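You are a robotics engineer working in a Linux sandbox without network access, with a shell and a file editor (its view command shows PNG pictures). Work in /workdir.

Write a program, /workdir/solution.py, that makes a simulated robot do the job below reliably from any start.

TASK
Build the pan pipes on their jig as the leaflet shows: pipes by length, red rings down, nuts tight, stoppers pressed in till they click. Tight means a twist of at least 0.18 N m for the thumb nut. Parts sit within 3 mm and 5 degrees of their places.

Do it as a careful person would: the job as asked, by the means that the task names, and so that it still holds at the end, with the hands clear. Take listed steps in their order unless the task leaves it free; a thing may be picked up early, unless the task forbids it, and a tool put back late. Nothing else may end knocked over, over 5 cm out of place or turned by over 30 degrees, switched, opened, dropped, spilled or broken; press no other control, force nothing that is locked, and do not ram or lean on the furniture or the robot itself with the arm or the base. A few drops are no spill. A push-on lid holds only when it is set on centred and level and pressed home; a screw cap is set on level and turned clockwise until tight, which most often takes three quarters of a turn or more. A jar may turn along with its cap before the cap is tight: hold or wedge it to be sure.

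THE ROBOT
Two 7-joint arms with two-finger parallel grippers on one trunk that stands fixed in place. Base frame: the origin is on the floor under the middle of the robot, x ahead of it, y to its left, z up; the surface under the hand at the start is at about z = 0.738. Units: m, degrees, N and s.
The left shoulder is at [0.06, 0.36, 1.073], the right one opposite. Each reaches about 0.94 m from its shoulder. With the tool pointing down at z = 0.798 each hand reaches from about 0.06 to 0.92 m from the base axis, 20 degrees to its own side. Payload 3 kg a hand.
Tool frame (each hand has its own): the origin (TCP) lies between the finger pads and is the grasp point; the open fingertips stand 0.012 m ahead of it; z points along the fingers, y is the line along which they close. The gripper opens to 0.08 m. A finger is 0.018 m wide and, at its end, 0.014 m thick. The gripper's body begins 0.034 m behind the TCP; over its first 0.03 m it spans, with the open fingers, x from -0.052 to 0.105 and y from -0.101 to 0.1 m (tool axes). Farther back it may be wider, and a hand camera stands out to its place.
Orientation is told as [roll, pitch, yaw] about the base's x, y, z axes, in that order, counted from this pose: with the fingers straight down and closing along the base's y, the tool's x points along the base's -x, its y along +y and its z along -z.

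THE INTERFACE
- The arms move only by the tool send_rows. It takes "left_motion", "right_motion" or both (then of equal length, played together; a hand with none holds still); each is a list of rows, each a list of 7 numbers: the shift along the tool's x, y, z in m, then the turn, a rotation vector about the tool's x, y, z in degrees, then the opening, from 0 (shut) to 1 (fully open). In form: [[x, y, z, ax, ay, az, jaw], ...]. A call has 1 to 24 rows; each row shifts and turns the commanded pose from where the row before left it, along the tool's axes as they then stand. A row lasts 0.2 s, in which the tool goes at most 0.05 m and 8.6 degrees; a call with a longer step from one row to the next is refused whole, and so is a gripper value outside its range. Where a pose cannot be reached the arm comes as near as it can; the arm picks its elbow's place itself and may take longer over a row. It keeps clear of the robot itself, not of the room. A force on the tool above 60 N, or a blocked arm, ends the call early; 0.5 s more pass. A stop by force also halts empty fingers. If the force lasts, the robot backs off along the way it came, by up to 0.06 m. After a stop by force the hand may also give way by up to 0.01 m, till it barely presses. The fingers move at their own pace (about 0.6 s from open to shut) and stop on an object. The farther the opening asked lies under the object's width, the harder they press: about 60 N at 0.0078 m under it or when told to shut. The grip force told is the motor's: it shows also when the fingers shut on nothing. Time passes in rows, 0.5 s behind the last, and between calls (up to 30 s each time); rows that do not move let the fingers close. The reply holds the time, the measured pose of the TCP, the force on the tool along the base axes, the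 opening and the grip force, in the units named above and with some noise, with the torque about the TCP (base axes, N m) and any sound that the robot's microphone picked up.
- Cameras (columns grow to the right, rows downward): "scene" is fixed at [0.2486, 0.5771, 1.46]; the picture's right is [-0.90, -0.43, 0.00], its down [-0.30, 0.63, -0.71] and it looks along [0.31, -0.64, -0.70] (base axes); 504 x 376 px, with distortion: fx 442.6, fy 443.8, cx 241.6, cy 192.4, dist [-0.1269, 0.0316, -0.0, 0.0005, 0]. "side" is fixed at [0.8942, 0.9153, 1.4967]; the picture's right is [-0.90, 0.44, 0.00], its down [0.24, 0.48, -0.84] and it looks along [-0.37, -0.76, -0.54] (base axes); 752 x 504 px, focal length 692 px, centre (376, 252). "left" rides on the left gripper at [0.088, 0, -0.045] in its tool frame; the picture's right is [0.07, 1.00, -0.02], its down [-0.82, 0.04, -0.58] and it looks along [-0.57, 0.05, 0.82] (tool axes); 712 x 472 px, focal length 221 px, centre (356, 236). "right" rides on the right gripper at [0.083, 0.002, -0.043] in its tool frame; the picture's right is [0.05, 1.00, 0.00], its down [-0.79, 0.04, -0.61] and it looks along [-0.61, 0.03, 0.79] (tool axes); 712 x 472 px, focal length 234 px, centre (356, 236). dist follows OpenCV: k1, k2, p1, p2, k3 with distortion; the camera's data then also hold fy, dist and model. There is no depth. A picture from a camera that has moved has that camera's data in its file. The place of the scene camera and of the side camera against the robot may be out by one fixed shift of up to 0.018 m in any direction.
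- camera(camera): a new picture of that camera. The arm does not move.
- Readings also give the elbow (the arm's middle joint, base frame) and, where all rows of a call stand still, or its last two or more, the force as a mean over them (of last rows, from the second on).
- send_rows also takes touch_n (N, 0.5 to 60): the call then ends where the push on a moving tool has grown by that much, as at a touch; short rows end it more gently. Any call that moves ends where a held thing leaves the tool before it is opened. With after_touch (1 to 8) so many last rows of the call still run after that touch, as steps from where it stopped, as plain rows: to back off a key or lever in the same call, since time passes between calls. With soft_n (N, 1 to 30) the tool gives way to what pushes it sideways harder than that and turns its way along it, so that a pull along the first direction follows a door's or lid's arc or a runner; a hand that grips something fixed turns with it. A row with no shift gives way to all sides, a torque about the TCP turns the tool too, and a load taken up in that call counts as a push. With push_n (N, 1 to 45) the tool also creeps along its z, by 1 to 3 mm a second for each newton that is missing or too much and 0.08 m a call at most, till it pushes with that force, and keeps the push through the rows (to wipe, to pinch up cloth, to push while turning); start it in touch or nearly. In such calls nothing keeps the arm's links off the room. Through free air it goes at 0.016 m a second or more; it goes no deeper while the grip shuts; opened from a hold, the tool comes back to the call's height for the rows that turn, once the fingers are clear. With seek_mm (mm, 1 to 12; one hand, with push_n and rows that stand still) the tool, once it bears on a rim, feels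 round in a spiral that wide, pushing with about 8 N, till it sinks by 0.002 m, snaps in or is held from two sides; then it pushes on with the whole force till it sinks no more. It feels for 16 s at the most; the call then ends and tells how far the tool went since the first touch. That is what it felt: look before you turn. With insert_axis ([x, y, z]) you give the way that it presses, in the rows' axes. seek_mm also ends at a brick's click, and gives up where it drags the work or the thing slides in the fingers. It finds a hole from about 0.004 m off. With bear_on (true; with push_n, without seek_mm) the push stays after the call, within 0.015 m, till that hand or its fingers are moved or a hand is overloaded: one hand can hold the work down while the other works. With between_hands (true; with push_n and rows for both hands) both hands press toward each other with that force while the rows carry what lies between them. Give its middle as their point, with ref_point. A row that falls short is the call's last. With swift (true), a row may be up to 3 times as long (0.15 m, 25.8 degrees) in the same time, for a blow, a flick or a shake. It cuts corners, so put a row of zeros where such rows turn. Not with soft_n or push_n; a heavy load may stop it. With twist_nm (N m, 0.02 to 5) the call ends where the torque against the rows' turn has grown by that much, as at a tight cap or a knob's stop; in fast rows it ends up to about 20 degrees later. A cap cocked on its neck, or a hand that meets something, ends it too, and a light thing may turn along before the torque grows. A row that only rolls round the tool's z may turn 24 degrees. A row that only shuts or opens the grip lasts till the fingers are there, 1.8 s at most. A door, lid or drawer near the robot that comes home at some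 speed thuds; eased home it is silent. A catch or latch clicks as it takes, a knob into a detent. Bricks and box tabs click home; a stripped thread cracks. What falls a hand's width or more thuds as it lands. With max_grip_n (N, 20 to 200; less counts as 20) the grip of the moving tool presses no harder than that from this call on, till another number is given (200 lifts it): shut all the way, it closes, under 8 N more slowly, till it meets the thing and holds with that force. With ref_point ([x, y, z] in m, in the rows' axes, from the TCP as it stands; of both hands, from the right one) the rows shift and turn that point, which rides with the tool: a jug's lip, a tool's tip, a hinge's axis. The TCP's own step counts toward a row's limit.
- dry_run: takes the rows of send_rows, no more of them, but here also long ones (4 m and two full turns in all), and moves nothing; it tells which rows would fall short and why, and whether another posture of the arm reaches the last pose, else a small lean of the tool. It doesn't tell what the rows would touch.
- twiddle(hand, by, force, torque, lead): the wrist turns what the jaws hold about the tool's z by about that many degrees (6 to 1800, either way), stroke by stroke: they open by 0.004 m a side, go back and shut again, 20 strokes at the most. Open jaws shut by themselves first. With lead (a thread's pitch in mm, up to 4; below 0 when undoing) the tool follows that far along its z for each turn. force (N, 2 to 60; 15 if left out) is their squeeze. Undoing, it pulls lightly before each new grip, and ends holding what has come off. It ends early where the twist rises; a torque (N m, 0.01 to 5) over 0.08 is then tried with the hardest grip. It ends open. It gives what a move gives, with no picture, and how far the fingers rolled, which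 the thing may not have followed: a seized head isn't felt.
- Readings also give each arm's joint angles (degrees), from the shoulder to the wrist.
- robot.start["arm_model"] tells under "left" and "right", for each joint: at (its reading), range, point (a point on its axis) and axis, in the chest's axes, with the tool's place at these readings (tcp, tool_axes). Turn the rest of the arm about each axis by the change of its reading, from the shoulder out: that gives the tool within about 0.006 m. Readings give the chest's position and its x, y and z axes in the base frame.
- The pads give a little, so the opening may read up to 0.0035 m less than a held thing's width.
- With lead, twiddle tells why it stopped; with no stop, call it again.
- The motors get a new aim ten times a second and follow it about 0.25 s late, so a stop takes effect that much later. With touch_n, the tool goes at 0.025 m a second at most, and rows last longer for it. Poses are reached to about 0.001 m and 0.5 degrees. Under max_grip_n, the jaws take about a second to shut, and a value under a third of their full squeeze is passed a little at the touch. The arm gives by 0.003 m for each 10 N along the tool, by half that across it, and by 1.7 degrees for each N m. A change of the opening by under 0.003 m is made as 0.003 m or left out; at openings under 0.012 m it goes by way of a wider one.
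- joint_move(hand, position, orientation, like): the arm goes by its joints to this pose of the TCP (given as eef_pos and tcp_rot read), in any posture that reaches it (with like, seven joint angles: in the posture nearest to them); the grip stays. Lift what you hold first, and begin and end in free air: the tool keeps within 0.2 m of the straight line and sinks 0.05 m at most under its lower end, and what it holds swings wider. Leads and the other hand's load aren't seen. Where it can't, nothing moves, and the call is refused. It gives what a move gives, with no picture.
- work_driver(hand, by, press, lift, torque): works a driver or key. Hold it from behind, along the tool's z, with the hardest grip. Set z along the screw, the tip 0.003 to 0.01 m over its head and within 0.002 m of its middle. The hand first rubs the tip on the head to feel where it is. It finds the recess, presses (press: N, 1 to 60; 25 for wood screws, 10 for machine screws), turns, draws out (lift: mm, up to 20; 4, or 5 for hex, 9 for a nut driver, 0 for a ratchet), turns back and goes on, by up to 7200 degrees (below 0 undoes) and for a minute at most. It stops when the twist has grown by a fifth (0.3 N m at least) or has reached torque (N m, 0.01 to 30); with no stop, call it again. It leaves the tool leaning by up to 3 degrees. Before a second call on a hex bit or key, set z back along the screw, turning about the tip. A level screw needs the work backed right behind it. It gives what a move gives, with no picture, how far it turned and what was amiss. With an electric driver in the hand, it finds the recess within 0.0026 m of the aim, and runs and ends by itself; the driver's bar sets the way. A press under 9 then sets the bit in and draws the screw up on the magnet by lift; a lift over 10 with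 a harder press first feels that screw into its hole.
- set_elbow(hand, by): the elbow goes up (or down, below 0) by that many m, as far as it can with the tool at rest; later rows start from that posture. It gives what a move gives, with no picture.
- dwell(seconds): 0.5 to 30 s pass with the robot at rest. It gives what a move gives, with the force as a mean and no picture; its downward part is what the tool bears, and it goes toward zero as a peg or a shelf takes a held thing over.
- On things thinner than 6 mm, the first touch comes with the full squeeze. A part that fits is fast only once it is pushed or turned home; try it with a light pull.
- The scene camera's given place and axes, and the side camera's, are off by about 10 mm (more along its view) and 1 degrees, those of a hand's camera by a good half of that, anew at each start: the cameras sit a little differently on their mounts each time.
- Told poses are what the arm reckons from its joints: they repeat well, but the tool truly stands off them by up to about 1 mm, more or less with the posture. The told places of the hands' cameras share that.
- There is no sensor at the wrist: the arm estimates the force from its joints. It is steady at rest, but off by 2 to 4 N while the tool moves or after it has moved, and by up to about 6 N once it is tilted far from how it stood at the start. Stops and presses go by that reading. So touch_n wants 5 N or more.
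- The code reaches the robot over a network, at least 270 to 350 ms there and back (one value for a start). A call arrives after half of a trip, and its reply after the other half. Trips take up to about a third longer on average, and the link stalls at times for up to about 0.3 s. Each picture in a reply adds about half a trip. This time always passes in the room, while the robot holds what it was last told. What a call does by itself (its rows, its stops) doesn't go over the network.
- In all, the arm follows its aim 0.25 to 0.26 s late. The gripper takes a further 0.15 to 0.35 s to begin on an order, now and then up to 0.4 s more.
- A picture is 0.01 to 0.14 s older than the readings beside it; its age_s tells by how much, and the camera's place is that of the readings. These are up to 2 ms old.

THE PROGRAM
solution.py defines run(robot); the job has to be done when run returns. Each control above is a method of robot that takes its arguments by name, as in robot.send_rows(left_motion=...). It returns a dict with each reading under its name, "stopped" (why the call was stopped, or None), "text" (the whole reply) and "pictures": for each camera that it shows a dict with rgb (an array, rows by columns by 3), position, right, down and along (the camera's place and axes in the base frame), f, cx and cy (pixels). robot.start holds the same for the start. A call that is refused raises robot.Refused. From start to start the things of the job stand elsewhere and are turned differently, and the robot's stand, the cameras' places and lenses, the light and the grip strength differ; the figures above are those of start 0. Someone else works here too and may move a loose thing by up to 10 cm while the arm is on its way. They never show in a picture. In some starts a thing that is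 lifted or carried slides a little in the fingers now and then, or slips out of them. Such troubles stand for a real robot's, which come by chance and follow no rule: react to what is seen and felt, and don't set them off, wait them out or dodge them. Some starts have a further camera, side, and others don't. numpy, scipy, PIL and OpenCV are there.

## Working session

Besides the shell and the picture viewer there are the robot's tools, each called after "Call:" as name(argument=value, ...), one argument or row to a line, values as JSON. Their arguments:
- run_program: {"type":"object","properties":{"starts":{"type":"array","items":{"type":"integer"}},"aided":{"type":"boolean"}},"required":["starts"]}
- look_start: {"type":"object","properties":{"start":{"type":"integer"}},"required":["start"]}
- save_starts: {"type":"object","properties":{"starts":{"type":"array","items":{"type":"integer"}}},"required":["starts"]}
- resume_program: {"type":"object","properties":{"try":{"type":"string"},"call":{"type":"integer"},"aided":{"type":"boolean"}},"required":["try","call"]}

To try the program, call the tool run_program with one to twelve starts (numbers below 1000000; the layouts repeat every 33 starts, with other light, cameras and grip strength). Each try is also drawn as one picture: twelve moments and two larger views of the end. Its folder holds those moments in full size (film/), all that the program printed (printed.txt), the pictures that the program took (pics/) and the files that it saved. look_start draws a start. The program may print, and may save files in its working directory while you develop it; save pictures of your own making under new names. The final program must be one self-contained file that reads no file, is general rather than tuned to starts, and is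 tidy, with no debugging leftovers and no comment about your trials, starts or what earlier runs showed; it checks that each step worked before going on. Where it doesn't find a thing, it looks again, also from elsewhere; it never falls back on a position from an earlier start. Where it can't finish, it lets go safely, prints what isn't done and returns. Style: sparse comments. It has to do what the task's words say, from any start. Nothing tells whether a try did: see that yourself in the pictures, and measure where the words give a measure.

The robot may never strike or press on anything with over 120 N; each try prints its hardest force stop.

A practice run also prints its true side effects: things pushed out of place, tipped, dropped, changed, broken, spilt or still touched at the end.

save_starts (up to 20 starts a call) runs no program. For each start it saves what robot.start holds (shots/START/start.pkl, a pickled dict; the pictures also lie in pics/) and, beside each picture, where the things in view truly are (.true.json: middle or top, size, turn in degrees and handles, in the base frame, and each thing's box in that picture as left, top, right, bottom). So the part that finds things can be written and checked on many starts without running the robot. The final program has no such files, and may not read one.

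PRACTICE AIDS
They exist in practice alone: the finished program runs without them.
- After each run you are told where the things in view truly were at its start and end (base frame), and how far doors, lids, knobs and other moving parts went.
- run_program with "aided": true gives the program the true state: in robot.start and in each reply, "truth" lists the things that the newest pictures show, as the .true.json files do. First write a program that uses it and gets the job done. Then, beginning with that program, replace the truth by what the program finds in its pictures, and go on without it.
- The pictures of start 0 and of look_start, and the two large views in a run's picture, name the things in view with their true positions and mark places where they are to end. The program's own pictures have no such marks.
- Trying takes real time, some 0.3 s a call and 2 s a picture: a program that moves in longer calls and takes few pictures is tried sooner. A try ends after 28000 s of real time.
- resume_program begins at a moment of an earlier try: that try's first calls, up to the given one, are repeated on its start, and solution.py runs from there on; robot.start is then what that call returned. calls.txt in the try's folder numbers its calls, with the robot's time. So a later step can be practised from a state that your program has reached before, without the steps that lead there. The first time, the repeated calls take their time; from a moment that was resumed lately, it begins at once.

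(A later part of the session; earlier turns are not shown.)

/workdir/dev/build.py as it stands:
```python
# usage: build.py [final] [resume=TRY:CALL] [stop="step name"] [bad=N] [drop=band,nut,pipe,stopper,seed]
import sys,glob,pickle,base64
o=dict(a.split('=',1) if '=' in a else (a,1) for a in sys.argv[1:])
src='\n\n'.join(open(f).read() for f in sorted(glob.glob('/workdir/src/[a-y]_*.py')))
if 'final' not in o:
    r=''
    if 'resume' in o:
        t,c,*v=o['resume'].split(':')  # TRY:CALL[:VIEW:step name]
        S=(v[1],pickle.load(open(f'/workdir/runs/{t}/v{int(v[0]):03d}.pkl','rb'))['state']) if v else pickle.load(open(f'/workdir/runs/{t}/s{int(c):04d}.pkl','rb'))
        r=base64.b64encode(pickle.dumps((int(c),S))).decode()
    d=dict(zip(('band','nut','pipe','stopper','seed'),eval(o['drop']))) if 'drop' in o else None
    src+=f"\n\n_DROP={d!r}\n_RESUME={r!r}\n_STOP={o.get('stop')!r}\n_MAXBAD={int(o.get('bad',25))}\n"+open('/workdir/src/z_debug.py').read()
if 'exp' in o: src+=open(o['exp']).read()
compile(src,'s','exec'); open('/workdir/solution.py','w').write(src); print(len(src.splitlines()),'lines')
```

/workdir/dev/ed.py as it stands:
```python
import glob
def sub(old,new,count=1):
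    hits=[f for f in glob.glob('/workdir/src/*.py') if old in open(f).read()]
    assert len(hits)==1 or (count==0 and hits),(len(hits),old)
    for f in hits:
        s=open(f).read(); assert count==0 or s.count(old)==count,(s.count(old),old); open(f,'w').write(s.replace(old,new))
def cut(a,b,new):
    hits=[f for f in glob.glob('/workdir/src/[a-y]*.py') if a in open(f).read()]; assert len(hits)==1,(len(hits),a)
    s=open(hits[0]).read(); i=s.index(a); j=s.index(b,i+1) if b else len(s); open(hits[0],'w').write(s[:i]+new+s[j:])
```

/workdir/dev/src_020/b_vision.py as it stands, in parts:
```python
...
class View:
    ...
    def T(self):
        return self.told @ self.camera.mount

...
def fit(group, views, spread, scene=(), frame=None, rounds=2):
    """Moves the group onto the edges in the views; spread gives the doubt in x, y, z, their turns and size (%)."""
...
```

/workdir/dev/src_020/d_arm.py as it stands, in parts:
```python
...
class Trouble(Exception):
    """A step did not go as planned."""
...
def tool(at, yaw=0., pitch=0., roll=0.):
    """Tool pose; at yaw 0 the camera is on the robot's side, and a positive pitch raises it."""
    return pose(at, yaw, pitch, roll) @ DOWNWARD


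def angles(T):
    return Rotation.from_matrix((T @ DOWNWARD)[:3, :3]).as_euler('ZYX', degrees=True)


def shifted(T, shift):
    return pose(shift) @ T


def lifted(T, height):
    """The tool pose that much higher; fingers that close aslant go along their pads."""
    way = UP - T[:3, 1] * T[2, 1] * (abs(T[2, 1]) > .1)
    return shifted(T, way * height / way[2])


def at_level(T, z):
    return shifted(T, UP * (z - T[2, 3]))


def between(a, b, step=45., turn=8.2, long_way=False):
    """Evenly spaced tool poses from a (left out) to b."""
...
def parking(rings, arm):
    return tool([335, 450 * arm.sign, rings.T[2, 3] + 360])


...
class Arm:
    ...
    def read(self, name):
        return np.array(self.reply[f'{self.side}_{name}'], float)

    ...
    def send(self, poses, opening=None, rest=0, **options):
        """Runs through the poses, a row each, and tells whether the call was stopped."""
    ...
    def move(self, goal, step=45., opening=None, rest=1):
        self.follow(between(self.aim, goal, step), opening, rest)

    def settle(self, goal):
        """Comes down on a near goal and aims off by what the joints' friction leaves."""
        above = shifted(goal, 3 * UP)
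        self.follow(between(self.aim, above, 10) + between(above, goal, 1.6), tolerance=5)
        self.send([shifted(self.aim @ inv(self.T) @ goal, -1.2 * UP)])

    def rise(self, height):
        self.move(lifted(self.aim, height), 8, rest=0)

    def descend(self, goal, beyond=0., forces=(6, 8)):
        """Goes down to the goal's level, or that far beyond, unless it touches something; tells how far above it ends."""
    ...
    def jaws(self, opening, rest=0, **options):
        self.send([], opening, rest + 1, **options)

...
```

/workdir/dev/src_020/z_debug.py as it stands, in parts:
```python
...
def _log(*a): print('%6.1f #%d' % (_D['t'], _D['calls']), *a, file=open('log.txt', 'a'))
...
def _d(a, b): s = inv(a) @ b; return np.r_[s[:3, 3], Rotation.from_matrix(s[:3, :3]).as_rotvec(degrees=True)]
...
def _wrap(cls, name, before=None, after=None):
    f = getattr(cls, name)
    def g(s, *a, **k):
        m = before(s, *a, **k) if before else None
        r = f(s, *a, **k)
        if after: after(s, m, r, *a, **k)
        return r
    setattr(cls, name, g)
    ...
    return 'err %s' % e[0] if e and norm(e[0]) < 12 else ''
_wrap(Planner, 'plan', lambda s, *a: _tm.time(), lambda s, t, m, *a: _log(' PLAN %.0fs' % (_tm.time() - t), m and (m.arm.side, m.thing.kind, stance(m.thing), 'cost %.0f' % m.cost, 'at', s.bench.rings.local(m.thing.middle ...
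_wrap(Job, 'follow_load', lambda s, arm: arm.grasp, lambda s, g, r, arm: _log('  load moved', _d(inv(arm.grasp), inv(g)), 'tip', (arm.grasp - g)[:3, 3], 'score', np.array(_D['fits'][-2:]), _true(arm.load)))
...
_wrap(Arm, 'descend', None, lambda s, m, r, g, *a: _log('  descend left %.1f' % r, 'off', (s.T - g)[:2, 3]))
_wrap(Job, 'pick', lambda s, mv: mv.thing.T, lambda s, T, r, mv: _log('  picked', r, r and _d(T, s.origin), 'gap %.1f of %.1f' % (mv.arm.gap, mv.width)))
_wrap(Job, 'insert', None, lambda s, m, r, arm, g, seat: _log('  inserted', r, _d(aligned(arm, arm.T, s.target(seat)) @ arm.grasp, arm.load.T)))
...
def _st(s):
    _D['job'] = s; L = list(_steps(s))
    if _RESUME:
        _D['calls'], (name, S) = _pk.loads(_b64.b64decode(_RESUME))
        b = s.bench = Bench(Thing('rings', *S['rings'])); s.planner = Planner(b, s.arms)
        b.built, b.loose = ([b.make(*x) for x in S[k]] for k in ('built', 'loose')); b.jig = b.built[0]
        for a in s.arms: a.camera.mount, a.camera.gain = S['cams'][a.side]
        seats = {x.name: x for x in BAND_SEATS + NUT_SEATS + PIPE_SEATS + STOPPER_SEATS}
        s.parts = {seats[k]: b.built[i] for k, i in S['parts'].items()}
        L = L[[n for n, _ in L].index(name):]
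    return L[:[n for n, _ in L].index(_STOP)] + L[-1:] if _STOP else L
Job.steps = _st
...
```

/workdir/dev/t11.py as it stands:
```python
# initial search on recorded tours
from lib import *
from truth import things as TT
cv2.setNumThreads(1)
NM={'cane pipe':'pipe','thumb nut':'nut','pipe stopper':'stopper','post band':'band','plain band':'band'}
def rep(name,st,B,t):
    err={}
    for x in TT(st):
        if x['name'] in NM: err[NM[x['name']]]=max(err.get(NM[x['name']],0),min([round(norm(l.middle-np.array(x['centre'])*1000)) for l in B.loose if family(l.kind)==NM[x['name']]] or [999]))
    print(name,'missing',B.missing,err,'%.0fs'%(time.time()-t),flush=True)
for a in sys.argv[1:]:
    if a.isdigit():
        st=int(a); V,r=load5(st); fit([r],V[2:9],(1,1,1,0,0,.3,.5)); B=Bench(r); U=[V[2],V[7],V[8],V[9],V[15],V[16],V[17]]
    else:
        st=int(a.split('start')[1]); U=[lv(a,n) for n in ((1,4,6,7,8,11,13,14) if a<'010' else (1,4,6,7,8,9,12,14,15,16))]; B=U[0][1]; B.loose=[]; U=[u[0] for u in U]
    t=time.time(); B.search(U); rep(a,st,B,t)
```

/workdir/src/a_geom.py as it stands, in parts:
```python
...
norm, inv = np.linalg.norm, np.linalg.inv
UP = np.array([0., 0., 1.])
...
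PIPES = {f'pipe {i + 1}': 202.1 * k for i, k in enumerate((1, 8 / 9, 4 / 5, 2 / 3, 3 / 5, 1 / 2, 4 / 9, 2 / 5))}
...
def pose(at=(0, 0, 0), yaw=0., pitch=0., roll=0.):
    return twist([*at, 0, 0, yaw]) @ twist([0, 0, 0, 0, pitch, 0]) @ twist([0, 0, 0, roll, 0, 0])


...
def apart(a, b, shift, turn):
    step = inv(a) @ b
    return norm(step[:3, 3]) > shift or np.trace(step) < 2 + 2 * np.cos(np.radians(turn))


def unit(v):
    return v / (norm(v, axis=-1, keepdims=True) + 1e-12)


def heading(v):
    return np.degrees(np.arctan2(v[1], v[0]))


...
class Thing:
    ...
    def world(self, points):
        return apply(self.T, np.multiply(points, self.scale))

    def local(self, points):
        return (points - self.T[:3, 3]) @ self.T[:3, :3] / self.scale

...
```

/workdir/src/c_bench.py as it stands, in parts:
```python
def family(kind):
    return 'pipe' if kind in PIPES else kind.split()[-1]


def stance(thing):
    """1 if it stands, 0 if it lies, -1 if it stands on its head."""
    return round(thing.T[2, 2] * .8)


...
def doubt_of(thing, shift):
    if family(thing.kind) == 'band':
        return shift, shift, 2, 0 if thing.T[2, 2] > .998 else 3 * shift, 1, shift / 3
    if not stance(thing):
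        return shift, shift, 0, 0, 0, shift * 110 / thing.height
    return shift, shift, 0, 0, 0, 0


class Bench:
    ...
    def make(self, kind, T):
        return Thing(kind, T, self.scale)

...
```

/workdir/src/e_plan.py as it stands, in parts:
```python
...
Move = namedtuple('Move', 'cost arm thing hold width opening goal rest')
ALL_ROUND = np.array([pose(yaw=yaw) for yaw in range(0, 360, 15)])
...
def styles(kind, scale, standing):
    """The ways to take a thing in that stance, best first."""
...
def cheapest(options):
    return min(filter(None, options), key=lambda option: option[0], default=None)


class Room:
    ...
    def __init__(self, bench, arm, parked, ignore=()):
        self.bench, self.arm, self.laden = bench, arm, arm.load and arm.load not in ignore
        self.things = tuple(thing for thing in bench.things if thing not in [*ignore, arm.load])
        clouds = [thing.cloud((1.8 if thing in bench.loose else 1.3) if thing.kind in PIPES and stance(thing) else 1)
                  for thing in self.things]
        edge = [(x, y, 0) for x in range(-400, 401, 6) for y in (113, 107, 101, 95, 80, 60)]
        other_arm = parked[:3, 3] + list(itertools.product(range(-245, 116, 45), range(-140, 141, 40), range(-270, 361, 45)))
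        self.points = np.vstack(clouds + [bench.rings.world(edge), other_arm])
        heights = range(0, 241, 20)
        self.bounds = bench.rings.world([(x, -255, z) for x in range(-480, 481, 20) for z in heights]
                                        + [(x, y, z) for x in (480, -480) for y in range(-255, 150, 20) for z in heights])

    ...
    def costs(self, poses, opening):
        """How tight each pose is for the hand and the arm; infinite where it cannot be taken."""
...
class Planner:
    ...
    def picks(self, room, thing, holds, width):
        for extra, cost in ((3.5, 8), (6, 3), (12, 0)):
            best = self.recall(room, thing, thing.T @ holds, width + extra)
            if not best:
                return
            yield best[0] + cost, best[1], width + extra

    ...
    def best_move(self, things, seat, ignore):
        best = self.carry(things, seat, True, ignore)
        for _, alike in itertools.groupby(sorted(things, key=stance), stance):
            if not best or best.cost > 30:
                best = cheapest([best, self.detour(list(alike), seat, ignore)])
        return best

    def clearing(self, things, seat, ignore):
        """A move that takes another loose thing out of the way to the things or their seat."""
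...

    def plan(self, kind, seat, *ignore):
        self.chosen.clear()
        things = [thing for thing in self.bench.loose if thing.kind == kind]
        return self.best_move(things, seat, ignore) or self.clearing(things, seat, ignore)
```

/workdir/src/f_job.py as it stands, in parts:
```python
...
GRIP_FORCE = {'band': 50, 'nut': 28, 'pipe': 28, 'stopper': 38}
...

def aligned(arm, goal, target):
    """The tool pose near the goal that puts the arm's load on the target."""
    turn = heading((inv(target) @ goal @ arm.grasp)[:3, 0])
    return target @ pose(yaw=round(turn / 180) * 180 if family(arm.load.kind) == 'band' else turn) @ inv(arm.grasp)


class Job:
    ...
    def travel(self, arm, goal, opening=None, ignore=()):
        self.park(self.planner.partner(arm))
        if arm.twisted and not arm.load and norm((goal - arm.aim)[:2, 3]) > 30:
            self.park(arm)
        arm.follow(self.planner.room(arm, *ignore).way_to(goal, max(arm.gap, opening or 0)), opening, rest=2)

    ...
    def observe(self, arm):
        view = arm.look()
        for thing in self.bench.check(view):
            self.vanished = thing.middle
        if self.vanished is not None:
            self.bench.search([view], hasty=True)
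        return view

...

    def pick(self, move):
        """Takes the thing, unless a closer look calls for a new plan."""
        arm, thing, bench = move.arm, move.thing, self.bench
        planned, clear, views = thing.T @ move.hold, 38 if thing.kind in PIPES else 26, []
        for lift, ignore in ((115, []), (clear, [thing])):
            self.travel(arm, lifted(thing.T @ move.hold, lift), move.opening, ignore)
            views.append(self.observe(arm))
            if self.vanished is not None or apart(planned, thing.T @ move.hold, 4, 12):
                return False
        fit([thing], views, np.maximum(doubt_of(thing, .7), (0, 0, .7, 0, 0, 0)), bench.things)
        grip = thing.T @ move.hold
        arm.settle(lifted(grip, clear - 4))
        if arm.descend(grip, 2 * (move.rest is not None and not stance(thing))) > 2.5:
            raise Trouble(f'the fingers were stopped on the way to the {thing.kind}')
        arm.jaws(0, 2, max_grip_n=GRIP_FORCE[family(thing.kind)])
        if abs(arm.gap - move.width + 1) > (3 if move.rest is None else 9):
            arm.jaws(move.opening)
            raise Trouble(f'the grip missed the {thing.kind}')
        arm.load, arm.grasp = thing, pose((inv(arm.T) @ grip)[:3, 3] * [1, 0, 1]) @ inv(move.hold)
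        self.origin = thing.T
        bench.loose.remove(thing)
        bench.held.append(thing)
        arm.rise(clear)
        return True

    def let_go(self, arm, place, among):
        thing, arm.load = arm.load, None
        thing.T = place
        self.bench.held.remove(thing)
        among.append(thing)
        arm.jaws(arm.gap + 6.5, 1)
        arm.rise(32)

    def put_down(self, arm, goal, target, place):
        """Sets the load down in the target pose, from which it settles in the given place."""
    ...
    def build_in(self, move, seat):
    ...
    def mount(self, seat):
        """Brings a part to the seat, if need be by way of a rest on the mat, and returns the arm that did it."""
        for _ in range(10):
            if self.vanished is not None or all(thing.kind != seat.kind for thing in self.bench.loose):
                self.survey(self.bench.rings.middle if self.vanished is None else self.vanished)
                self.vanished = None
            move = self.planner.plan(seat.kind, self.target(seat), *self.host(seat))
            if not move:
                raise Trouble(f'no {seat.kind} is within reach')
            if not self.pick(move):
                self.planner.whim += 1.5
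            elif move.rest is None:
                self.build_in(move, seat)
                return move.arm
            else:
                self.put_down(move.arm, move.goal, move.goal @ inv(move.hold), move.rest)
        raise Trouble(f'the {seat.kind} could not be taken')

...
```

View /workdir/dev/m.png

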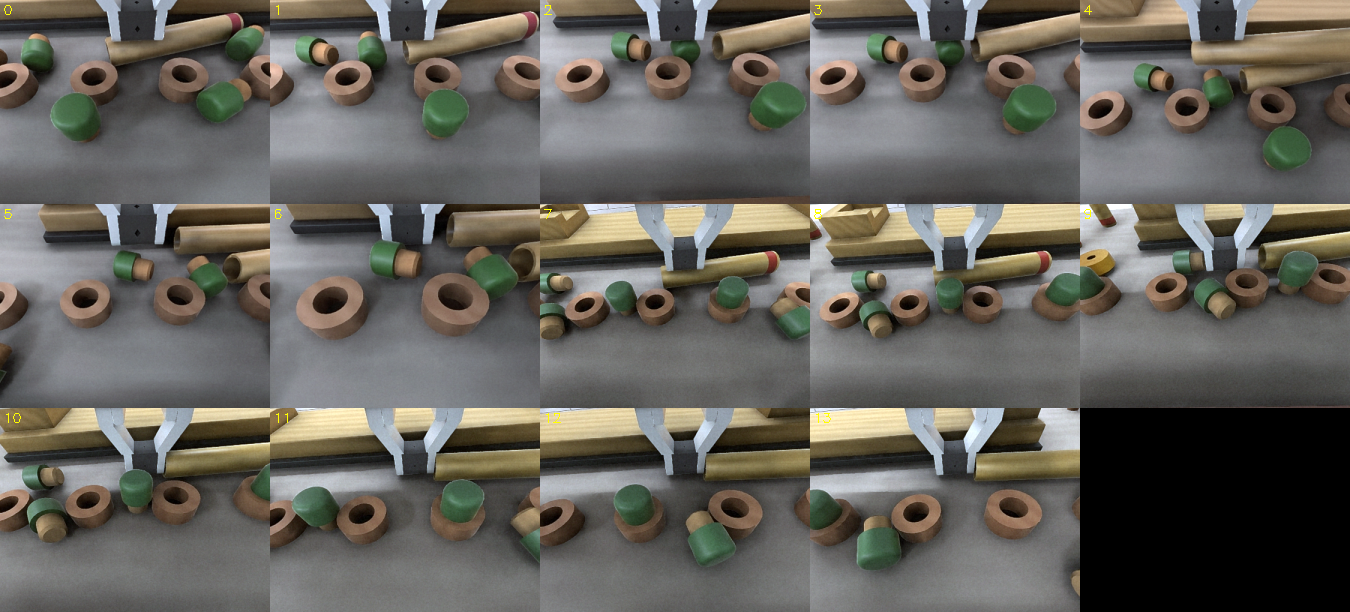

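```bash
cd /workdir/dev && export OMP_NUM_THREADS=1; cat > t44.py <<'E'
from t43 import *
for run,n,kind in (('022_start8',43,'pipe 7'),):
  b=lv(run,n)[1]
  t=[x for x in b.loose if x.kind==kind][0]
  print(b.rings.local(t.world([[0,0,0],[0,0,t.height]])).round(), [(x.kind,b.rings.local(x.middle).round().tolist()) for x in b.loose if norm(x.middle-t.middle)<200])
  A=[Arm(t8.R,'right'),Arm(t8.R,'left')]; P=Planner(b,A)
  for a in A:
    a.aim=parking(b.rings,a)
    for ign in ([],b.loose):
      room=P.room(a,t,*ign)
      for s in styles(t.kind,t.scale,0):
        p=cheapest(P.picks(room,t,ALL_ROUND@s.hold,s.width))
        if p: print(a.side,len(ign),s.hold[:3,3],p[0],angles(p[1]))
E
python3 t44.py | head -20
```

```text
[[-195.  -34.    8.]
 [-105.  -37.   11.]] [('stopper', [-56.0, 14.0, 8.0]), ('stopper', [-24.0, 0.0, 11.0]), ('pipe 5', [-251.0, -131.0, 61.0]), ('plain band', [-168.0, 75.0, 12.0]), ('stopper', [-143.0, 33.0, 8.0]), ('pipe 8', [-243.0, -62.0, 40.0]), ('stopper', [-168.0, -0.0, 11.0]), ('nut', [-272.0, -46.0, 6.0]), ('pipe 7', [-150.0, -35.0, 10.0])]
right 0 [-5.6   0.   46.62] 15.209213930830707 [-97.15   1.84   0.  ]
right 0 [-5.6   0.   57.03] 12.836432278291987 [-97.15   1.84   0.  ]
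right 0 [-8.38  0.   57.03] 15.36189384750939 [82.85 23.16 -0.  ]
right 0 [-8.38  0.   57.03] 21.185242716379225 [-97.15  26.84   0.  ]
right 0 [-5.6  0.   5. ] 14.977151721813607 [82.85 -1.84  0.  ]
right 0 [-8.38  0.   67.43] 22.831074419246733 [82.85 23.16 -0.  ]
right 0 [-8.38  0.    5.  ] 11.116020834552096 [82.85 23.16 -0.  ]
right 0 [-8.38  0.   88.24] 20.410695537987117 [-97.15  26.84   0.  ]
right 19 [-5.6   0.   46.62] 13.104484662892522 [82.85 -1.84  0.  ]
right 19 [-5.6   0.   46.62] 15.209213930830707 [-97.15   1.84   0.  ]
right 19 [-5.6   0.   57.03] 10.369656523799414 [82.85 -1.84  0.  ]
right 19 [-5.6   0.   57.03] 12.836432278291987 [-97.15   1.84   0.  ]
right 19 [-7.82  0.   46.62] 12.36332166120307 [ 82.85 -21.84  -0.  ]
right 19 [-8.38  0.   46.62] 11.992601190833122 [-97.15  26.84   0.  ]
right 19 [-7.82  0.   57.03] 17.71247544929496 [ 82.85 -21.84  -0.  ]
right 19 [-8.38  0.   57.03] 15.36189384750939 [82.85 23.16 -0.  ]
right 19 [-8.38  0.   57.03] 21.185242716379225 [-97.15  26.84   0.  ]
right 19 [-5.6  0.   5. ] 8.83456371361323 [82.85 -1.84  0.  ]
```

View /workdir/start0/pics/000_side.png

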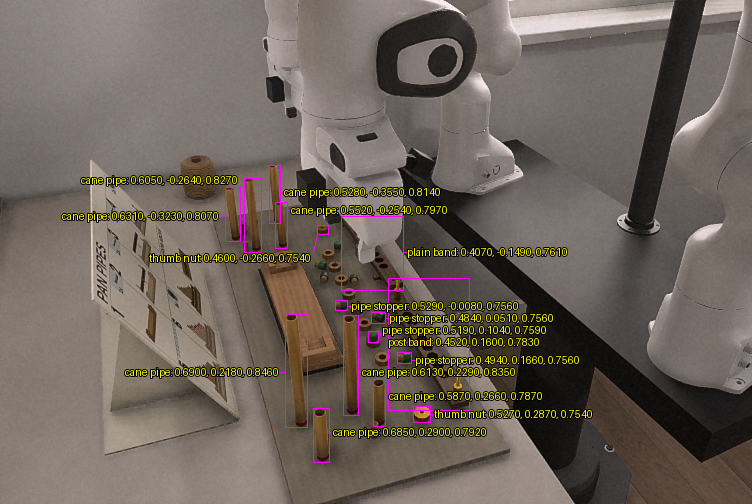

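```bash
cd /workdir/dev && export OMP_NUM_THREADS=1; python3 - <<'E'
from ed import *
sub("[(x, -255, z) for x in range(-480, 481, 20) for z in heights]","[(x, -258 - z / 2 * (abs(x) < 200), z) for x in range(-480, 481, 20) for z in heights]")
sub("""    def plan(self, kind, seat, *ignore):""",'''    def strokes(self, pipe, seat):
        """Strokes of the shut fingers, against its end or on top of it, that slide a lying pipe out past the jig's end."""
        jig = self.bench.jig
        ends = jig.local(pipe.world(np.outer((0, pipe.height), UP)))
        for tail, lead in (ends, ends[::-1]):
            way, out = np.diag(np.sign([lead[0] - tail[0], tail[1], 0]))[:2]
            length = 200 - lead @ way
            if length < 15:
                continue
            rest = self.bench.make(pipe.kind, shifted(pipe.T, jig.T[:3, :3] @ way * length))
            risk = length / 10 + 3 * max((lead - tail) @ out, 0) + 40 * (not self.best_move([rest], seat, [pipe]))
            for arm, pitch, aside, (ahead, up, stroke, cost), guided in itertools.product(
                    self.arms, (0, -9, -16), (0, 6), ((-24, 8.5, length + 9, 0), (15, 20, 50, 30)), (True, False)):
                start = tail + ahead * way + aside * out + up * UP
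                end = start + stroke * way - 1.5 * UP + guided * out * min(58 - start @ out, 0) * min(stroke / 150, 1)
                yaw = heading(jig.T[:3, :3] @ -out)
                poses = np.array([tool(at, yaw, pitch) for at in jig.world(np.linspace(start, end, 8))])
                small = [thing for thing in self.bench.loose if thing.radius < 30]
                cost += risk - 10 * guided + self.room(arm, pipe).costs(poses[:1], 0)[0] + self.whim * self.random.random()
                if np.isfinite(cost) and np.isfinite(cost := cost + self.room(arm, pipe, *small).costs(poses, 0).max()):
                    yield Move(cost, arm, pipe, inv(pipe.T) @ poses[0], 0, 0, poses[-1], rest.T)

    def plan(self, kind, seat, *ignore):''')
sub("""        return self.best_move(things, seat, ignore) or self.clearing(things, seat, ignore)""",
"""        return (self.best_move(things, seat, ignore) or self.clearing(things, seat, ignore)
                or cheapest(move for thing in things if kind in PIPES and not stance(thing) for move in self.strokes(thing, seat)))""")
cut("    def pick(self, move):","    def let_go",'''    def reach(self, move):
        """Brings the fingers to the thing, unless a closer look calls for a new plan."""
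        arm, thing, bench = move.arm, move.thing, self.bench
        planned, views = thing.T @ move.hold, []
        for lift, ignore in ((115, []), (clearance(thing), [thing])):
            self.travel(arm, lifted(thing.T @ move.hold, lift), move.opening, ignore)
            views.append(self.observe(arm))
            if self.vanished is not None or apart(planned, thing.T @ move.hold, 4, 12):
                return False
        fit([thing], views, np.maximum(doubt_of(thing, .7), (0, 0, .7, 0, 0, 0)), bench.things)
        arm.settle(lifted(thing.T @ move.hold, clearance(thing) - 4))
        if arm.descend(thing.T @ move.hold, 2 * (move.rest is not None and not stance(thing))) > 2.5:
            raise Trouble(f'the fingers were stopped on the way to the {thing.kind}')
        return True

    def take(self, move):
        arm, thing = move.arm, move.thing
        arm.jaws(0, 2, max_grip_n=GRIP_FORCE[family(thing.kind)])
        if abs(arm.gap - move.width + 1) > (3 if move.rest is None else 9):
            arm.jaws(move.opening)
            raise Trouble(f'the grip missed the {thing.kind}')
        arm.load, arm.grasp = thing, pose((inv(arm.T) @ thing.T @ move.hold)[:3, 3] * [1, 0, 1]) @ inv(move.hold)
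        self.origin = thing.T
        self.bench.loose.remove(thing)
        self.bench.held.append(thing)
        arm.rise(clearance(thing))

    def shove(self, move):
        arm, start = move.arm, at_level(move.arm.aim, move.goal[2, 3])
        self.bench.loose.remove(move.thing)
        self.vanished = move.rest[:3, 3]
        arm.send([start] + between(start, move.goal, 5), touch_n=14)
        arm.move(shifted(arm.aim, 3 * unit((start - move.goal)[:3, 3]) + 3 * UP), 2)
        arm.rise(32)

''')
sub("""            if not self.pick(move):
                self.planner.whim += 1.5
            elif move.rest is None:
                self.build_in(move, seat)
                return move.arm
            else:
                self.put_down(""","""            if not self.reach(move):
                self.planner.whim += 1.5
            elif not move.opening:
                self.shove(move)
            else:
                self.take(move)
                if move.rest is None:
                    self.build_in(move, seat)
                    return move.arm
                self.put_down(""")
sub("def aligned(arm, goal, target):","""def clearance(thing):
    return 38 if thing.kind in PIPES else 26


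def aligned(arm, goal, target):""")
sub("""_wrap(Job, 'pick', lambda s, mv: mv.thing.T, lambda s, T, r, mv: _log('  picked', r, r and _d(T, s.origin), 'gap %.1f of %.1f' % (mv.arm.gap, mv.width)))""",
"""_wrap(Job, 'reach', lambda s, mv: mv.thing.T, lambda s, T, r, mv: _log('  reached', r, _d(T, mv.thing.T)))
_wrap(Job, 'take', None, lambda s, T, r, mv: _log('  picked', 'gap %.1f of %.1f' % (mv.arm.gap, mv.width)))""")
sub("'build' if m.rest is None else 'rest', _p","'build' if m.rest is None else 'rest' if m.opening else 'drag', _p")
E
grep -n "gap - move.width" ../src/f_job.py; python3 t43.py "019_start11:0:pipe 8"
```

```text
179:        if abs(arm.gap - move.width + 1) > (3 if move.rest is None else 9):
019_start11:0:pipe 8
  13s right pipe 8 c25 ([-142.0, -21.0, 19.0], [6.0, -16.0, 0.0]) w0 -> ([110.0, -45.0, 18.0], [6.0, -16.0, -0.0]) 
  5s left pipe 8 c27 ([194.0, -50.0, 14.0], [-105.0, -1.0, 0.0]) w17 -> ([31.0, 83.0, 14.0], [-54.0, 0.0, 0.0]) 
  5s right pipe 8 c19 ([23.0, 78.0, 16.0], [126.0, 45.0, 0.0]) w17 -> ([158.0, 41.0, 67.0], [126.0, -45.0, 0.0]) 
  0s right pipe 8 c9 ([164.0, 45.0, 76.0], [6.0, 0.0, 0.0]) w17 -> ([-81.0, -103.0, 96.0], [96.0, 0.0, 0.0]) build
```

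```bash
cd /workdir/dev && export OMP_NUM_THREADS=1; python3 - <<'E'
from ed import *
sub("    return L[:[n for n, _ in L].index(_STOP)]","    L = [x for x in L if not any(w in x[0] for w in _OMIT)]\n    return L[:[n for n, _ in L].index(_STOP)]")
s=open('build.py').read().replace("_RESUME={r!r}","_OMIT={o['omit'].split(',') if 'omit' in o else []!r}\\n_RESUME={r!r}"); open('build.py','w').write(s)
E
(python3 t8.py 1 3 4 7 8 14 17 18 33 36 43 67 > /tmp/a & python3 t11.py 019_start4 019_start6 019_start7 019_start8 019_start9 019_start11 019_start13 019_start15 020_start5 020_start16 020_start18 020_start19 > /tmp/b; wait); cat /tmp/a /tmp/b | cut -c1-220
```

```text
Still running in the background as job /tmp/bash_jobs.1000/7504d298c075 (pid 9563).
```

```bash
cat /tmp/a /tmp/b | cut -c1-260; ps aux | grep 't8\|t11' | head
```

```text
1 [626.  11.] rests 8 [(13, 'R95/-48 c29'), (18, 'L-115/-12 c33>R95/-48 c11 24s'), (19, 'R5/0 c62>R95/-48 c11 17s')]
3 [511. -90.] rests 6 [(16, 'R-52/0 c27>R83/-43 c11 26s'), (17, 'R-52/0 c29>R98/-43 c12 23s'), (18, 'R128/-12 c37>R83/-43 c11 19s'), (19, 'R-67/0 c26>R83/-48 c12 12s')]
4 [608.  55.] rests 7 [(13, 'L89/0 c25'), (17, 'R104/0 c25>R89/-43 c14 17s'), (18, 'R-76/0 c24>R89/-48 c15 10s')]
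7 [488.  -6.] rests 8 [(19, 'R-92/7 c25>R90/-48 c12 12s')]
8 [ 500. -123.] rests 5 [(18, 'R160/0 c23>R85/-43 c12 15s'), (19, 'R70/0 c27>R85/-48 c10 11s')]
14 [591. -26.] rests 4 [(19, 'L-5/0 c26>R85/-48 c10 11s')]
17 [509.  22.] rests 9 [(2, 'L1/-20 c35>L15/0 c8 5s'), (3, 'pipe 5:L16/0 c4>R1/-20 c35>R-170/0 c8 12s')]
18 [582. 123.] rests 8 [(5, 'R82/-18 c23'), (18, 'R-23/0 c27>R97/-48 c12 20s'), (19, 'L-68/-12 c27>R97/-48 c11 13s')]
33 [505. -12.] rests 5 [(19, 'R97/0 c23>R82/-48 c11 11s')]
019_start4 missing [] {'band': 3, 'pipe': 2, 'nut': 2, 'stopper': 2} 29s
019_start6 missing [] {'band': 1, 'pipe': 2, 'nut': 1, 'stopper': 2} 29s
019_start7 missing [] {'band': 1, 'pipe': 1, 'nut': 1, 'stopper': 1} 28s
019_start8 missing [] {'band': 1, 'pipe': 1, 'nut': 1, 'stopper': 1} 28s
019_start9 missing [] {'band': 3, 'pipe': 2, 'nut': 2, 'stopper': 2} 31s
019_start11 missing [] {'band': 2, 'pipe': 2, 'nut': 1, 'stopper': 1} 30s
019_start13 missing [] {'band': 1, 'pipe': 1, 'nut': 1, 'stopper': 1} 31s
019_start15 missing [] {'band': 1, 'pipe': 2, 'nut': 1, 'stopper': 2} 37s
020_start5 missing [] {'band': 1, 'pipe': 3, 'nut': 1, 'stopper': 1} 30s
020_start16 missing [] {'band': 2, 'pipe': 2, 'nut': 1, 'stopper': 1} 27s
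020_start18 missing [] {'band': 1, 'pipe': 2, 'nut': 1, 'stopper': 1} 28s
020_start19 missing [] {'band': 2, 'pipe': 1, 'nut': 1, 'stopper': 1} 29s
agent     9788  0.0  0.0   4320  2668 ?        S    16:56   0:00 grep t8\|t11
```

```bash
kill -- -$(cat /tmp/bash_jobs.1000/7504d298c075/pid); cd /workdir/dev && python3 build.py drop=0,0,1,0,5 bad=200 omit=nut,stopper
```

```text
1879 lines
```

Call:
run_program(
  starts=[1,2,10,14,17,18],
)

```text
start 1: the program ran to its end; ended at 2271 s after 1028 calls; force stops 0; side effects: pp stop2 on the floor; picture: runs/023_start1/film.png
truly, at the start (base frame, m): post band middle [0.526, 0.188, 0.774], turned 92.0 degrees; plain band middle [0.546, -0.163, 0.748], turned 102.0 degrees; cane pipe middle [0.737, -0.283, 0.839], turned 17.0 degrees; cane pipe middle [0.788, -0.311, 0.828], turned 167.0 degrees; cane pipe middle [0.659, 0.259, 0.819], turned -15.0 degrees; cane pipe middle [0.723, 0.358, 0.805], turned -83.0 degrees; cane pipe middle [0.753, 0.283, 0.799], turned 12.0 degrees; cane pipe middle [0.725, -0.222, 0.789], turned 35.0 degrees; cane pipe middle [0.787, -0.228, 0.783], turned -146.0 degrees; cane pipe middle [0.662, 0.31, 0.778], turned -6.0 degrees; thumb nut middle [0.587, 0.245, 0.744], turned -174.0 degrees; thumb nut middle [0.615, -0.264, 0.744], turned -110.0 degrees; pipe stopper middle [0.588, 0.193, 0.746], turned 0.0 degrees; pipe stopper middle [0.583, 0.155, 0.746], turned -88.0 degrees; pipe stopper middle [0.647, 0.056, 0.746], turned -20.0 degrees; pipe stopper middle [0.593, 0.001, 0.746], turned 78.0 degrees
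truly, at the end (base frame, m): post band middle [0.729, 0.02, 0.799], turned 95.0 degrees; plain band middle [0.73, 0.02, 0.809], turned 95.0 degrees; cane pipe middle [0.723, 0.1, 0.86], turned 37.0 degrees; cane pipe middle [0.725, 0.078, 0.849], turned -114.0 degrees; cane pipe middle [0.726, 0.054, 0.84], turned 65.0 degrees; cane pipe middle [0.729, 0.031, 0.827], turned -15.0 degrees; cane pipe middle [0.731, 0.009, 0.82], turned -28.0 degrees; cane pipe middle [0.733, -0.015, 0.81], turned 5.0 degrees; cane pipe middle [0.735, -0.038, 0.804], turned -120.0 degrees; cane pipe middle [0.737, -0.06, 0.8], turned 92.0 degrees; thumb nut middle [0.587, 0.245, 0.744], turned -174.0 degrees; thumb nut middle [0.615, -0.264, 0.744], turned -110.0 degrees; pipe stopper middle [0.588, 0.193, 0.746], turned 0.0 degrees; pipe stopper middle [0.347, -0.099, 0.001], turned 68.0 degrees; pipe stopper middle [0.636, 0.063, 0.746], turned 68.0 degrees; pipe stopper middle [0.593, 0.001, 0.746], turned 78.0 degrees
fit the pipe 3: the pipe 3 slipped out of the fingers
fit the pipe 4: the pipe 4 slipped out of the fingers
fit the pipe 5: the pipe 5 slipped out of the fingers
fit the pipe 6: the pipe 6 slipped out of the fingers
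fit the pipe 7: the pipe 7 slipped out of the fingers
fit the pipe 8: the pipe 8 slipped out of the fingers
The pan pipes are built.

start 2: the program ran to its end; ended at 1293 s after 599 calls; force stops 0; side effects: pp pipe5 was dropped, not set down; picture: runs/023_start2/film.png
truly, at the start (base frame, m): post band middle [0.439, 0.117, 0.772], turned 88.0 degrees; plain band middle [0.416, -0.192, 0.75], turned 70.0 degrees; cane pipe middle [0.606, -0.306, 0.838], turned -33.0 degrees; cane pipe middle [0.624, -0.376, 0.826], turned 89.0 degrees; cane pipe middle [0.676, 0.244, 0.817], turned -116.0 degrees; cane pipe middle [0.687, 0.166, 0.804], turned -176.0 degrees; cane pipe middle [0.596, 0.171, 0.797], turned 77.0 degrees; cane pipe middle [0.555, -0.304, 0.787], turned 30.0 degrees; cane pipe middle [0.61, 0.231, 0.781], turned 65.0 degrees; cane pipe middle [0.527, -0.365, 0.777], turned -42.0 degrees; thumb nut middle [0.541, 0.177, 0.743], turned -112.0 degrees; thumb nut middle [0.515, -0.301, 0.743], turned 47.0 degrees; pipe stopper middle [0.553, 0.08, 0.745], turned -152.0 degrees; pipe stopper middle [0.51, 0.085, 0.747], turned 115.0 degrees; pipe stopper middle [0.489, 0.0, 0.745], turned 154.0 degrees; pipe stopper middle [0.485, -0.038, 0.747], turned -58.0 degrees
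truly, at the end (base frame, m): post band middle [0.607, -0.068, 0.797], turned 83.0 degrees; plain band middle [0.607, -0.069, 0.808], turned 84.0 degrees; cane pipe middle [0.616, 0.012, 0.859], turned -40.0 degrees; cane pipe middle [0.613, -0.011, 0.848], turned -148.0 degrees; cane pipe middle [0.611, -0.034, 0.839], turned -47.0 degrees; cane pipe middle [0.608, -0.057, 0.825], turned -123.0 degrees; cane pipe middle [0.61, 0.121, 0.745], turned 112.0 degrees; cane pipe middle [0.603, -0.103, 0.808], turned 86.0 degrees; cane pipe middle [0.623, 0.241, 0.745], turned -75.0 degrees; cane pipe middle [0.598, -0.149, 0.798], turned 0.0 degrees; thumb nut middle [0.541, 0.177, 0.743], turned -112.0 degrees; thumb nut middle [0.515, -0.301, 0.743], turned 47.0 degrees; pipe stopper middle [0.553, 0.08, 0.745], turned -152.0 degrees; pipe stopper middle [0.51, 0.085, 0.747], turned 115.0 degrees; pipe stopper middle [0.489, 0.0, 0.745], turned 154.0 degrees; pipe stopper middle [0.485, -0.038, 0.747], turned -58.0 degrees
fit the pipe 2: the pipe 2 slipped out of the fingers
fit the pipe 5: the pipe 5 slipped out of the fingers
fit the pipe 5: the fingers were stopped on the way to the stopper
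fit the pipe 5: the fingers were stopped on the way to the stopper
fit the pipe 7: the right arm was stopped: harness: caught again
fit the pipe 7: the pipe 7 slipped out of the fingers
fit the pipe 7: the fingers were stopped on the way to the pipe 7
fit the pipe 7: the fingers were stopped on the way to the pipe 7
The pan pipes are built.

start 10: the program ran to its end; ended at 1394 s after 651 calls; force stops 1, the hardest at 88 N; side effects: pp pipe8 was dropped, not set down; picture: runs/023_start10/film.png
truly, at the start (base frame, m): post band middle [0.413, -0.013, 0.784], turned 83.0 degrees; plain band middle [0.316, -0.355, 0.761], turned -104.0 degrees; cane pipe middle [0.622, -0.005, 0.85], turned 69.0 degrees; cane pipe middle [0.571, 0.027, 0.839], turned -100.0 degrees; cane pipe middle [0.624, 0.083, 0.83], turned 91.0 degrees; cane pipe middle [0.57, 0.109, 0.816], turned 119.0 degrees; cane pipe middle [0.485, -0.546, 0.809], turned 75.0 degrees; cane pipe middle [0.419, -0.511, 0.799], turned -75.0 degrees; cane pipe middle [0.498, -0.485, 0.793], turned -35.0 degrees; cane pipe middle [0.466, -0.461, 0.789], turned 86.0 degrees; thumb nut middle [0.528, 0.022, 0.754], turned -46.0 degrees; thumb nut middle [0.412, -0.413, 0.754], turned 130.0 degrees; pipe stopper middle [0.485, -0.066, 0.756], turned 108.0 degrees; pipe stopper middle [0.439, -0.102, 0.756], turned -172.0 degrees; pipe stopper middle [0.345, -0.101, 0.756], turned -108.0 degrees; pipe stopper middle [0.471, -0.162, 0.756], turned 23.0 degrees
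truly, at the end (base frame, m): post band middle [0.533, -0.235, 0.809], turned 76.0 degrees; plain band middle [0.534, -0.235, 0.82], turned -104.0 degrees; cane pipe middle [0.553, -0.155, 0.872], turned 70.0 degrees; cane pipe middle [0.548, -0.178, 0.86], turned -100.0 degrees; cane pipe middle [0.542, -0.2, 0.851], turned 92.0 degrees; cane pipe middle [0.537, -0.223, 0.837], turned -5.0 degrees; cane pipe middle [0.531, -0.246, 0.831], turned -161.0 degrees; cane pipe middle [0.525, -0.269, 0.82], turned -67.0 degrees; cane pipe middle [0.52, -0.292, 0.815], turned 151.0 degrees; cane pipe middle [0.514, -0.314, 0.81], turned 47.0 degrees; thumb nut middle [0.528, 0.022, 0.754], turned -46.0 degrees; thumb nut middle [0.412, -0.413, 0.754], turned 130.0 degrees; pipe stopper middle [0.485, -0.066, 0.756], turned 108.0 degrees; pipe stopper middle [0.439, -0.102, 0.756], turned -172.0 degrees; pipe stopper middle [0.344, -0.101, 0.756], turned -108.0 degrees; pipe stopper middle [0.471, -0.161, 0.756], turned 23.0 degrees
fit the pipe 4: the pipe 4 slipped out of the fingers
fit the pipe 5: the pipe 5 slipped out of the fingers
fit the pipe 5: the pipe 5 slipped out of the fingers
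fit the pipe 5: the fingers were stopped on the way to the pipe 5
fit the pipe 5: the pipe 5 slipped out of the fingers
fit the pipe 7: the pipe 7 slipped out of the fingers
fit the pipe 7: the pipe 7 slipped out of the fingers
The pan pipes are built.

start 14: the program ran to its end; ended at 2753 s after 1184 calls; force stops 0; side effects: pp pipe2 was dropped, not set down; picture: runs/023_start14/film.png
truly, at the start (base frame, m): post band middle [0.532, 0.143, 0.787], turned -95.0 degrees; plain band middle [0.504, -0.183, 0.765], turned -95.0 degrees; cane pipe middle [0.663, 0.259, 0.85], turned 53.0 degrees; cane pipe middle [0.77, 0.21, 0.839], turned -82.0 degrees; cane pipe middle [0.733, 0.278, 0.831], turned -30.0 degrees; cane pipe middle [0.683, -0.358, 0.818], turned -18.0 degrees; cane pipe middle [0.653, -0.282, 0.811], turned -143.0 degrees; cane pipe middle [0.725, -0.294, 0.801], turned -74.0 degrees; cane pipe middle [0.671, 0.211, 0.796], turned 145.0 degrees; cane pipe middle [0.615, -0.356, 0.791], turned 56.0 degrees; thumb nut middle [0.622, 0.242, 0.758], turned -4.0 degrees; thumb nut middle [0.605, -0.315, 0.758], turned -22.0 degrees; pipe stopper middle [0.584, 0.154, 0.76], turned 122.0 degrees; pipe stopper middle [0.586, 0.103, 0.763], turned -66.0 degrees; pipe stopper middle [0.597, 0.044, 0.763], turned -107.0 degrees; pipe stopper middle [0.575, 0.014, 0.76], turned -118.0 degrees
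truly, at the end (base frame, m): post band middle [0.594, 0.139, 0.783], turned -9.0 degrees; plain band middle [0.735, -0.005, 0.791], turned -96.0 degrees; cane pipe middle [0.553, 0.317, 0.76], turned 64.0 degrees; cane pipe middle [0.695, 0.047, 0.781], turned 82.0 degrees; cane pipe middle [0.563, 0.186, 0.771], turned 20.0 degrees; cane pipe middle [0.684, 0.069, 0.781], turned -97.0 degrees; cane pipe middle [0.607, 0.152, 0.778], turned 60.0 degrees; cane pipe middle [0.126, -0.161, 0.054], turned -69.0 degrees; cane pipe middle [0.616, -0.009, 0.76], turned -163.0 degrees; cane pipe middle [0.583, -0.169, 0.76], turned 82.0 degrees; thumb nut middle [0.622, 0.243, 0.758], turned -4.0 degrees; thumb nut middle [0.605, -0.315, 0.758], turned -22.0 degrees; pipe stopper middle [0.597, 0.234, 0.76], turned -137.0 degrees; pipe stopper middle [0.517, 0.087, 0.763], turned -50.0 degrees; pipe stopper middle [0.551, 0.033, 0.76], turned -71.0 degrees; pipe stopper middle [0.533, -0.07, 0.76], turned 83.0 degrees
fit the pipe 3: the pipe 3 slipped out of the fingers
fit the pipe 3: the fingers were stopped on the way to the pipe 3
fit the pipe 3: the fingers were stopped on the way to the pipe 3
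fit the pipe 4: the pipe 4 slipped out of the fingers
fit the pipe 5: the pipe 5 slipped out of the fingers
fit the pipe 6: the fingers were stopped on the way to the pipe 6
fit the pipe 6: the fingers were stopped on the way to the pipe 6
fit the pipe 6: something is in the way under the pipe 6
fit the pipe 7: the pipe 7 slipped out of the fingers
fit the pipe 7: the jig is not where it was
fit the pipe 7: the fingers were stopped on the way to the pipe 7
fit the pipe 8: the pipe 8 slipped out of the fingers
fit the pipe 8: the fingers were stopped on the way to the pipe 8
fit the pipe 8: the fingers were stopped on the way to the pipe 8
The pan pipes are built.

start 17: the program ran to its end; ended at 1328 s after 646 calls; force stops 0; side effects: none; picture: runs/023_start17/film.png
truly, at the start (base frame, m): post band middle [0.433, 0.185, 0.785], turned -89.0 degrees; plain band middle [0.439, -0.144, 0.764], turned -89.0 degrees; cane pipe middle [0.576, -0.223, 0.849], turned -64.0 degrees; cane pipe middle [0.644, 0.268, 0.838], turned 172.0 degrees; cane pipe middle [0.655, 0.328, 0.829], turned 142.0 degrees; cane pipe middle [0.567, -0.277, 0.816], turned 97.0 degrees; cane pipe middle [0.578, 0.271, 0.81], turned 146.0 degrees; cane pipe middle [0.638, -0.215, 0.8], turned 28.0 degrees; cane pipe middle [0.551, 0.34, 0.794], turned 139.0 degrees; cane pipe middle [0.648, -0.26, 0.79], turned 105.0 degrees; thumb nut middle [0.542, 0.295, 0.757], turned 124.0 degrees; thumb nut middle [0.53, -0.233, 0.757], turned 159.0 degrees; pipe stopper middle [0.378, 0.195, 0.751], turned 152.0 degrees; pipe stopper middle [0.533, 0.13, 0.758], turned 63.0 degrees; pipe stopper middle [0.514, 0.075, 0.761], turned -111.0 degrees; pipe stopper middle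 [0.494, 0.035, 0.761], turned 69.0 degrees
truly, at the end (base frame, m): post band middle [0.609, 0.024, 0.81], turned -89.0 degrees; plain band middle [0.609, 0.024, 0.82], turned -89.0 degrees; cane pipe middle [0.608, 0.103, 0.87], turned -70.0 degrees; cane pipe middle [0.608, 0.081, 0.859], turned -102.0 degrees; cane pipe middle [0.608, 0.058, 0.85], turned 174.0 degrees; cane pipe middle [0.609, 0.035, 0.837], turned -169.0 degrees; cane pipe middle [0.609, 0.012, 0.83], turned -34.0 degrees; cane pipe middle [0.61, -0.01, 0.82], turned 29.0 degrees; cane pipe middle [0.61, -0.033, 0.815], turned -5.0 degrees; cane pipe middle [0.611, -0.055, 0.81], turned 106.0 degrees; thumb nut middle [0.542, 0.295, 0.757], turned 124.0 degrees; thumb nut middle [0.53, -0.233, 0.757], turned 159.0 degrees; pipe stopper middle [0.378, 0.195, 0.751], turned 152.0 degrees; pipe stopper middle [0.533, 0.13, 0.758], turned 63.0 degrees; pipe stopper middle [0.514, 0.075, 0.761], turned -111.0 degrees; pipe stopper middle [0.494, 0.035, 0.761], turned 69.0 degrees
fit the pipe 1: the pipe 1 slipped out of the fingers
fit the pipe 2: the pipe 2 slipped out of the fingers
fit the pipe 4: the right arm was stopped: harness: caught again
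fit the pipe 5: the pipe 5 slipped out of the fingers
fit the pipe 7: the pipe 7 slipped out of the fingers
The pan pipes are built.

start 18: the program ran to its end; ended at 1533 s after 670 calls; force stops 0; side effects: none; picture: runs/023_start18/film.png
truly, at the start (base frame, m): post band middle [0.498, 0.273, 0.787], turned -81.0 degrees; plain band middle [0.514, -0.051, 0.762], turned 83.0 degrees; cane pipe middle [0.657, 0.455, 0.851], turned 10.0 degrees; cane pipe middle [0.735, -0.181, 0.84], turned 41.0 degrees; cane pipe middle [0.749, -0.115, 0.831], turned -141.0 degrees; cane pipe middle [0.687, 0.381, 0.818], turned 118.0 degrees; cane pipe middle [0.603, 0.37, 0.812], turned 23.0 degrees; cane pipe middle [0.692, -0.158, 0.802], turned 89.0 degrees; cane pipe middle [0.59, 0.427, 0.796], turned -106.0 degrees; cane pipe middle [0.67, -0.114, 0.792], turned 28.0 degrees; thumb nut middle [0.531, 0.37, 0.758], turned -17.0 degrees; thumb nut middle [0.588, -0.173, 0.758], turned 74.0 degrees; pipe stopper middle [0.542, 0.307, 0.76], turned 153.0 degrees; pipe stopper middle [0.429, 0.241, 0.75], turned 51.0 degrees; pipe stopper middle [0.617, 0.184, 0.76], turned -44.0 degrees; pipe stopper middle [0.437, 0.169, 0.75], turned -148.0 degrees
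truly, at the end (base frame, m): post band middle [0.683, 0.134, 0.812], turned -83.0 degrees; plain band middle [0.683, 0.134, 0.822], turned 97.0 degrees; cane pipe middle [0.674, 0.214, 0.872], turned 63.0 degrees; cane pipe middle [0.677, 0.191, 0.861], turned 95.0 degrees; cane pipe middle [0.679, 0.168, 0.852], turned -119.0 degrees; cane pipe middle [0.557, -0.048, 0.76], turned 36.0 degrees; cane pipe middle [0.79, 0.103, 0.763], turned 97.0 degrees; cane pipe middle [0.687, 0.101, 0.822], turned 105.0 degrees; cane pipe middle [0.689, 0.078, 0.817], turned 137.0 degrees; cane pipe middle [0.692, 0.055, 0.813], turned 86.0 degrees; thumb nut middle [0.531, 0.37, 0.758], turned -17.0 degrees; thumb nut middle [0.588, -0.173, 0.758], turned 74.0 degrees; pipe stopper middle [0.542, 0.307, 0.76], turned 153.0 degrees; pipe stopper middle [0.429, 0.241, 0.75], turned 51.0 degrees; pipe stopper middle [0.626, 0.183, 0.76], turned -151.0 degrees; pipe stopper middle [0.437, 0.169, 0.75], turned -148.0 degrees
fit the pipe 4: the pipe 4 slipped out of the fingers
fit the pipe 4: the fingers were stopped on the way to the pipe 4
fit the pipe 4: the fingers were stopped on the way to the pipe 4
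fit the pipe 5: the pipe 5 slipped out of the fingers
fit the pipe 6: the pipe 6 slipped out of the fingers
fit the pipe 7: the pipe 7 slipped out of the fingers
The pan pipes are built.
```

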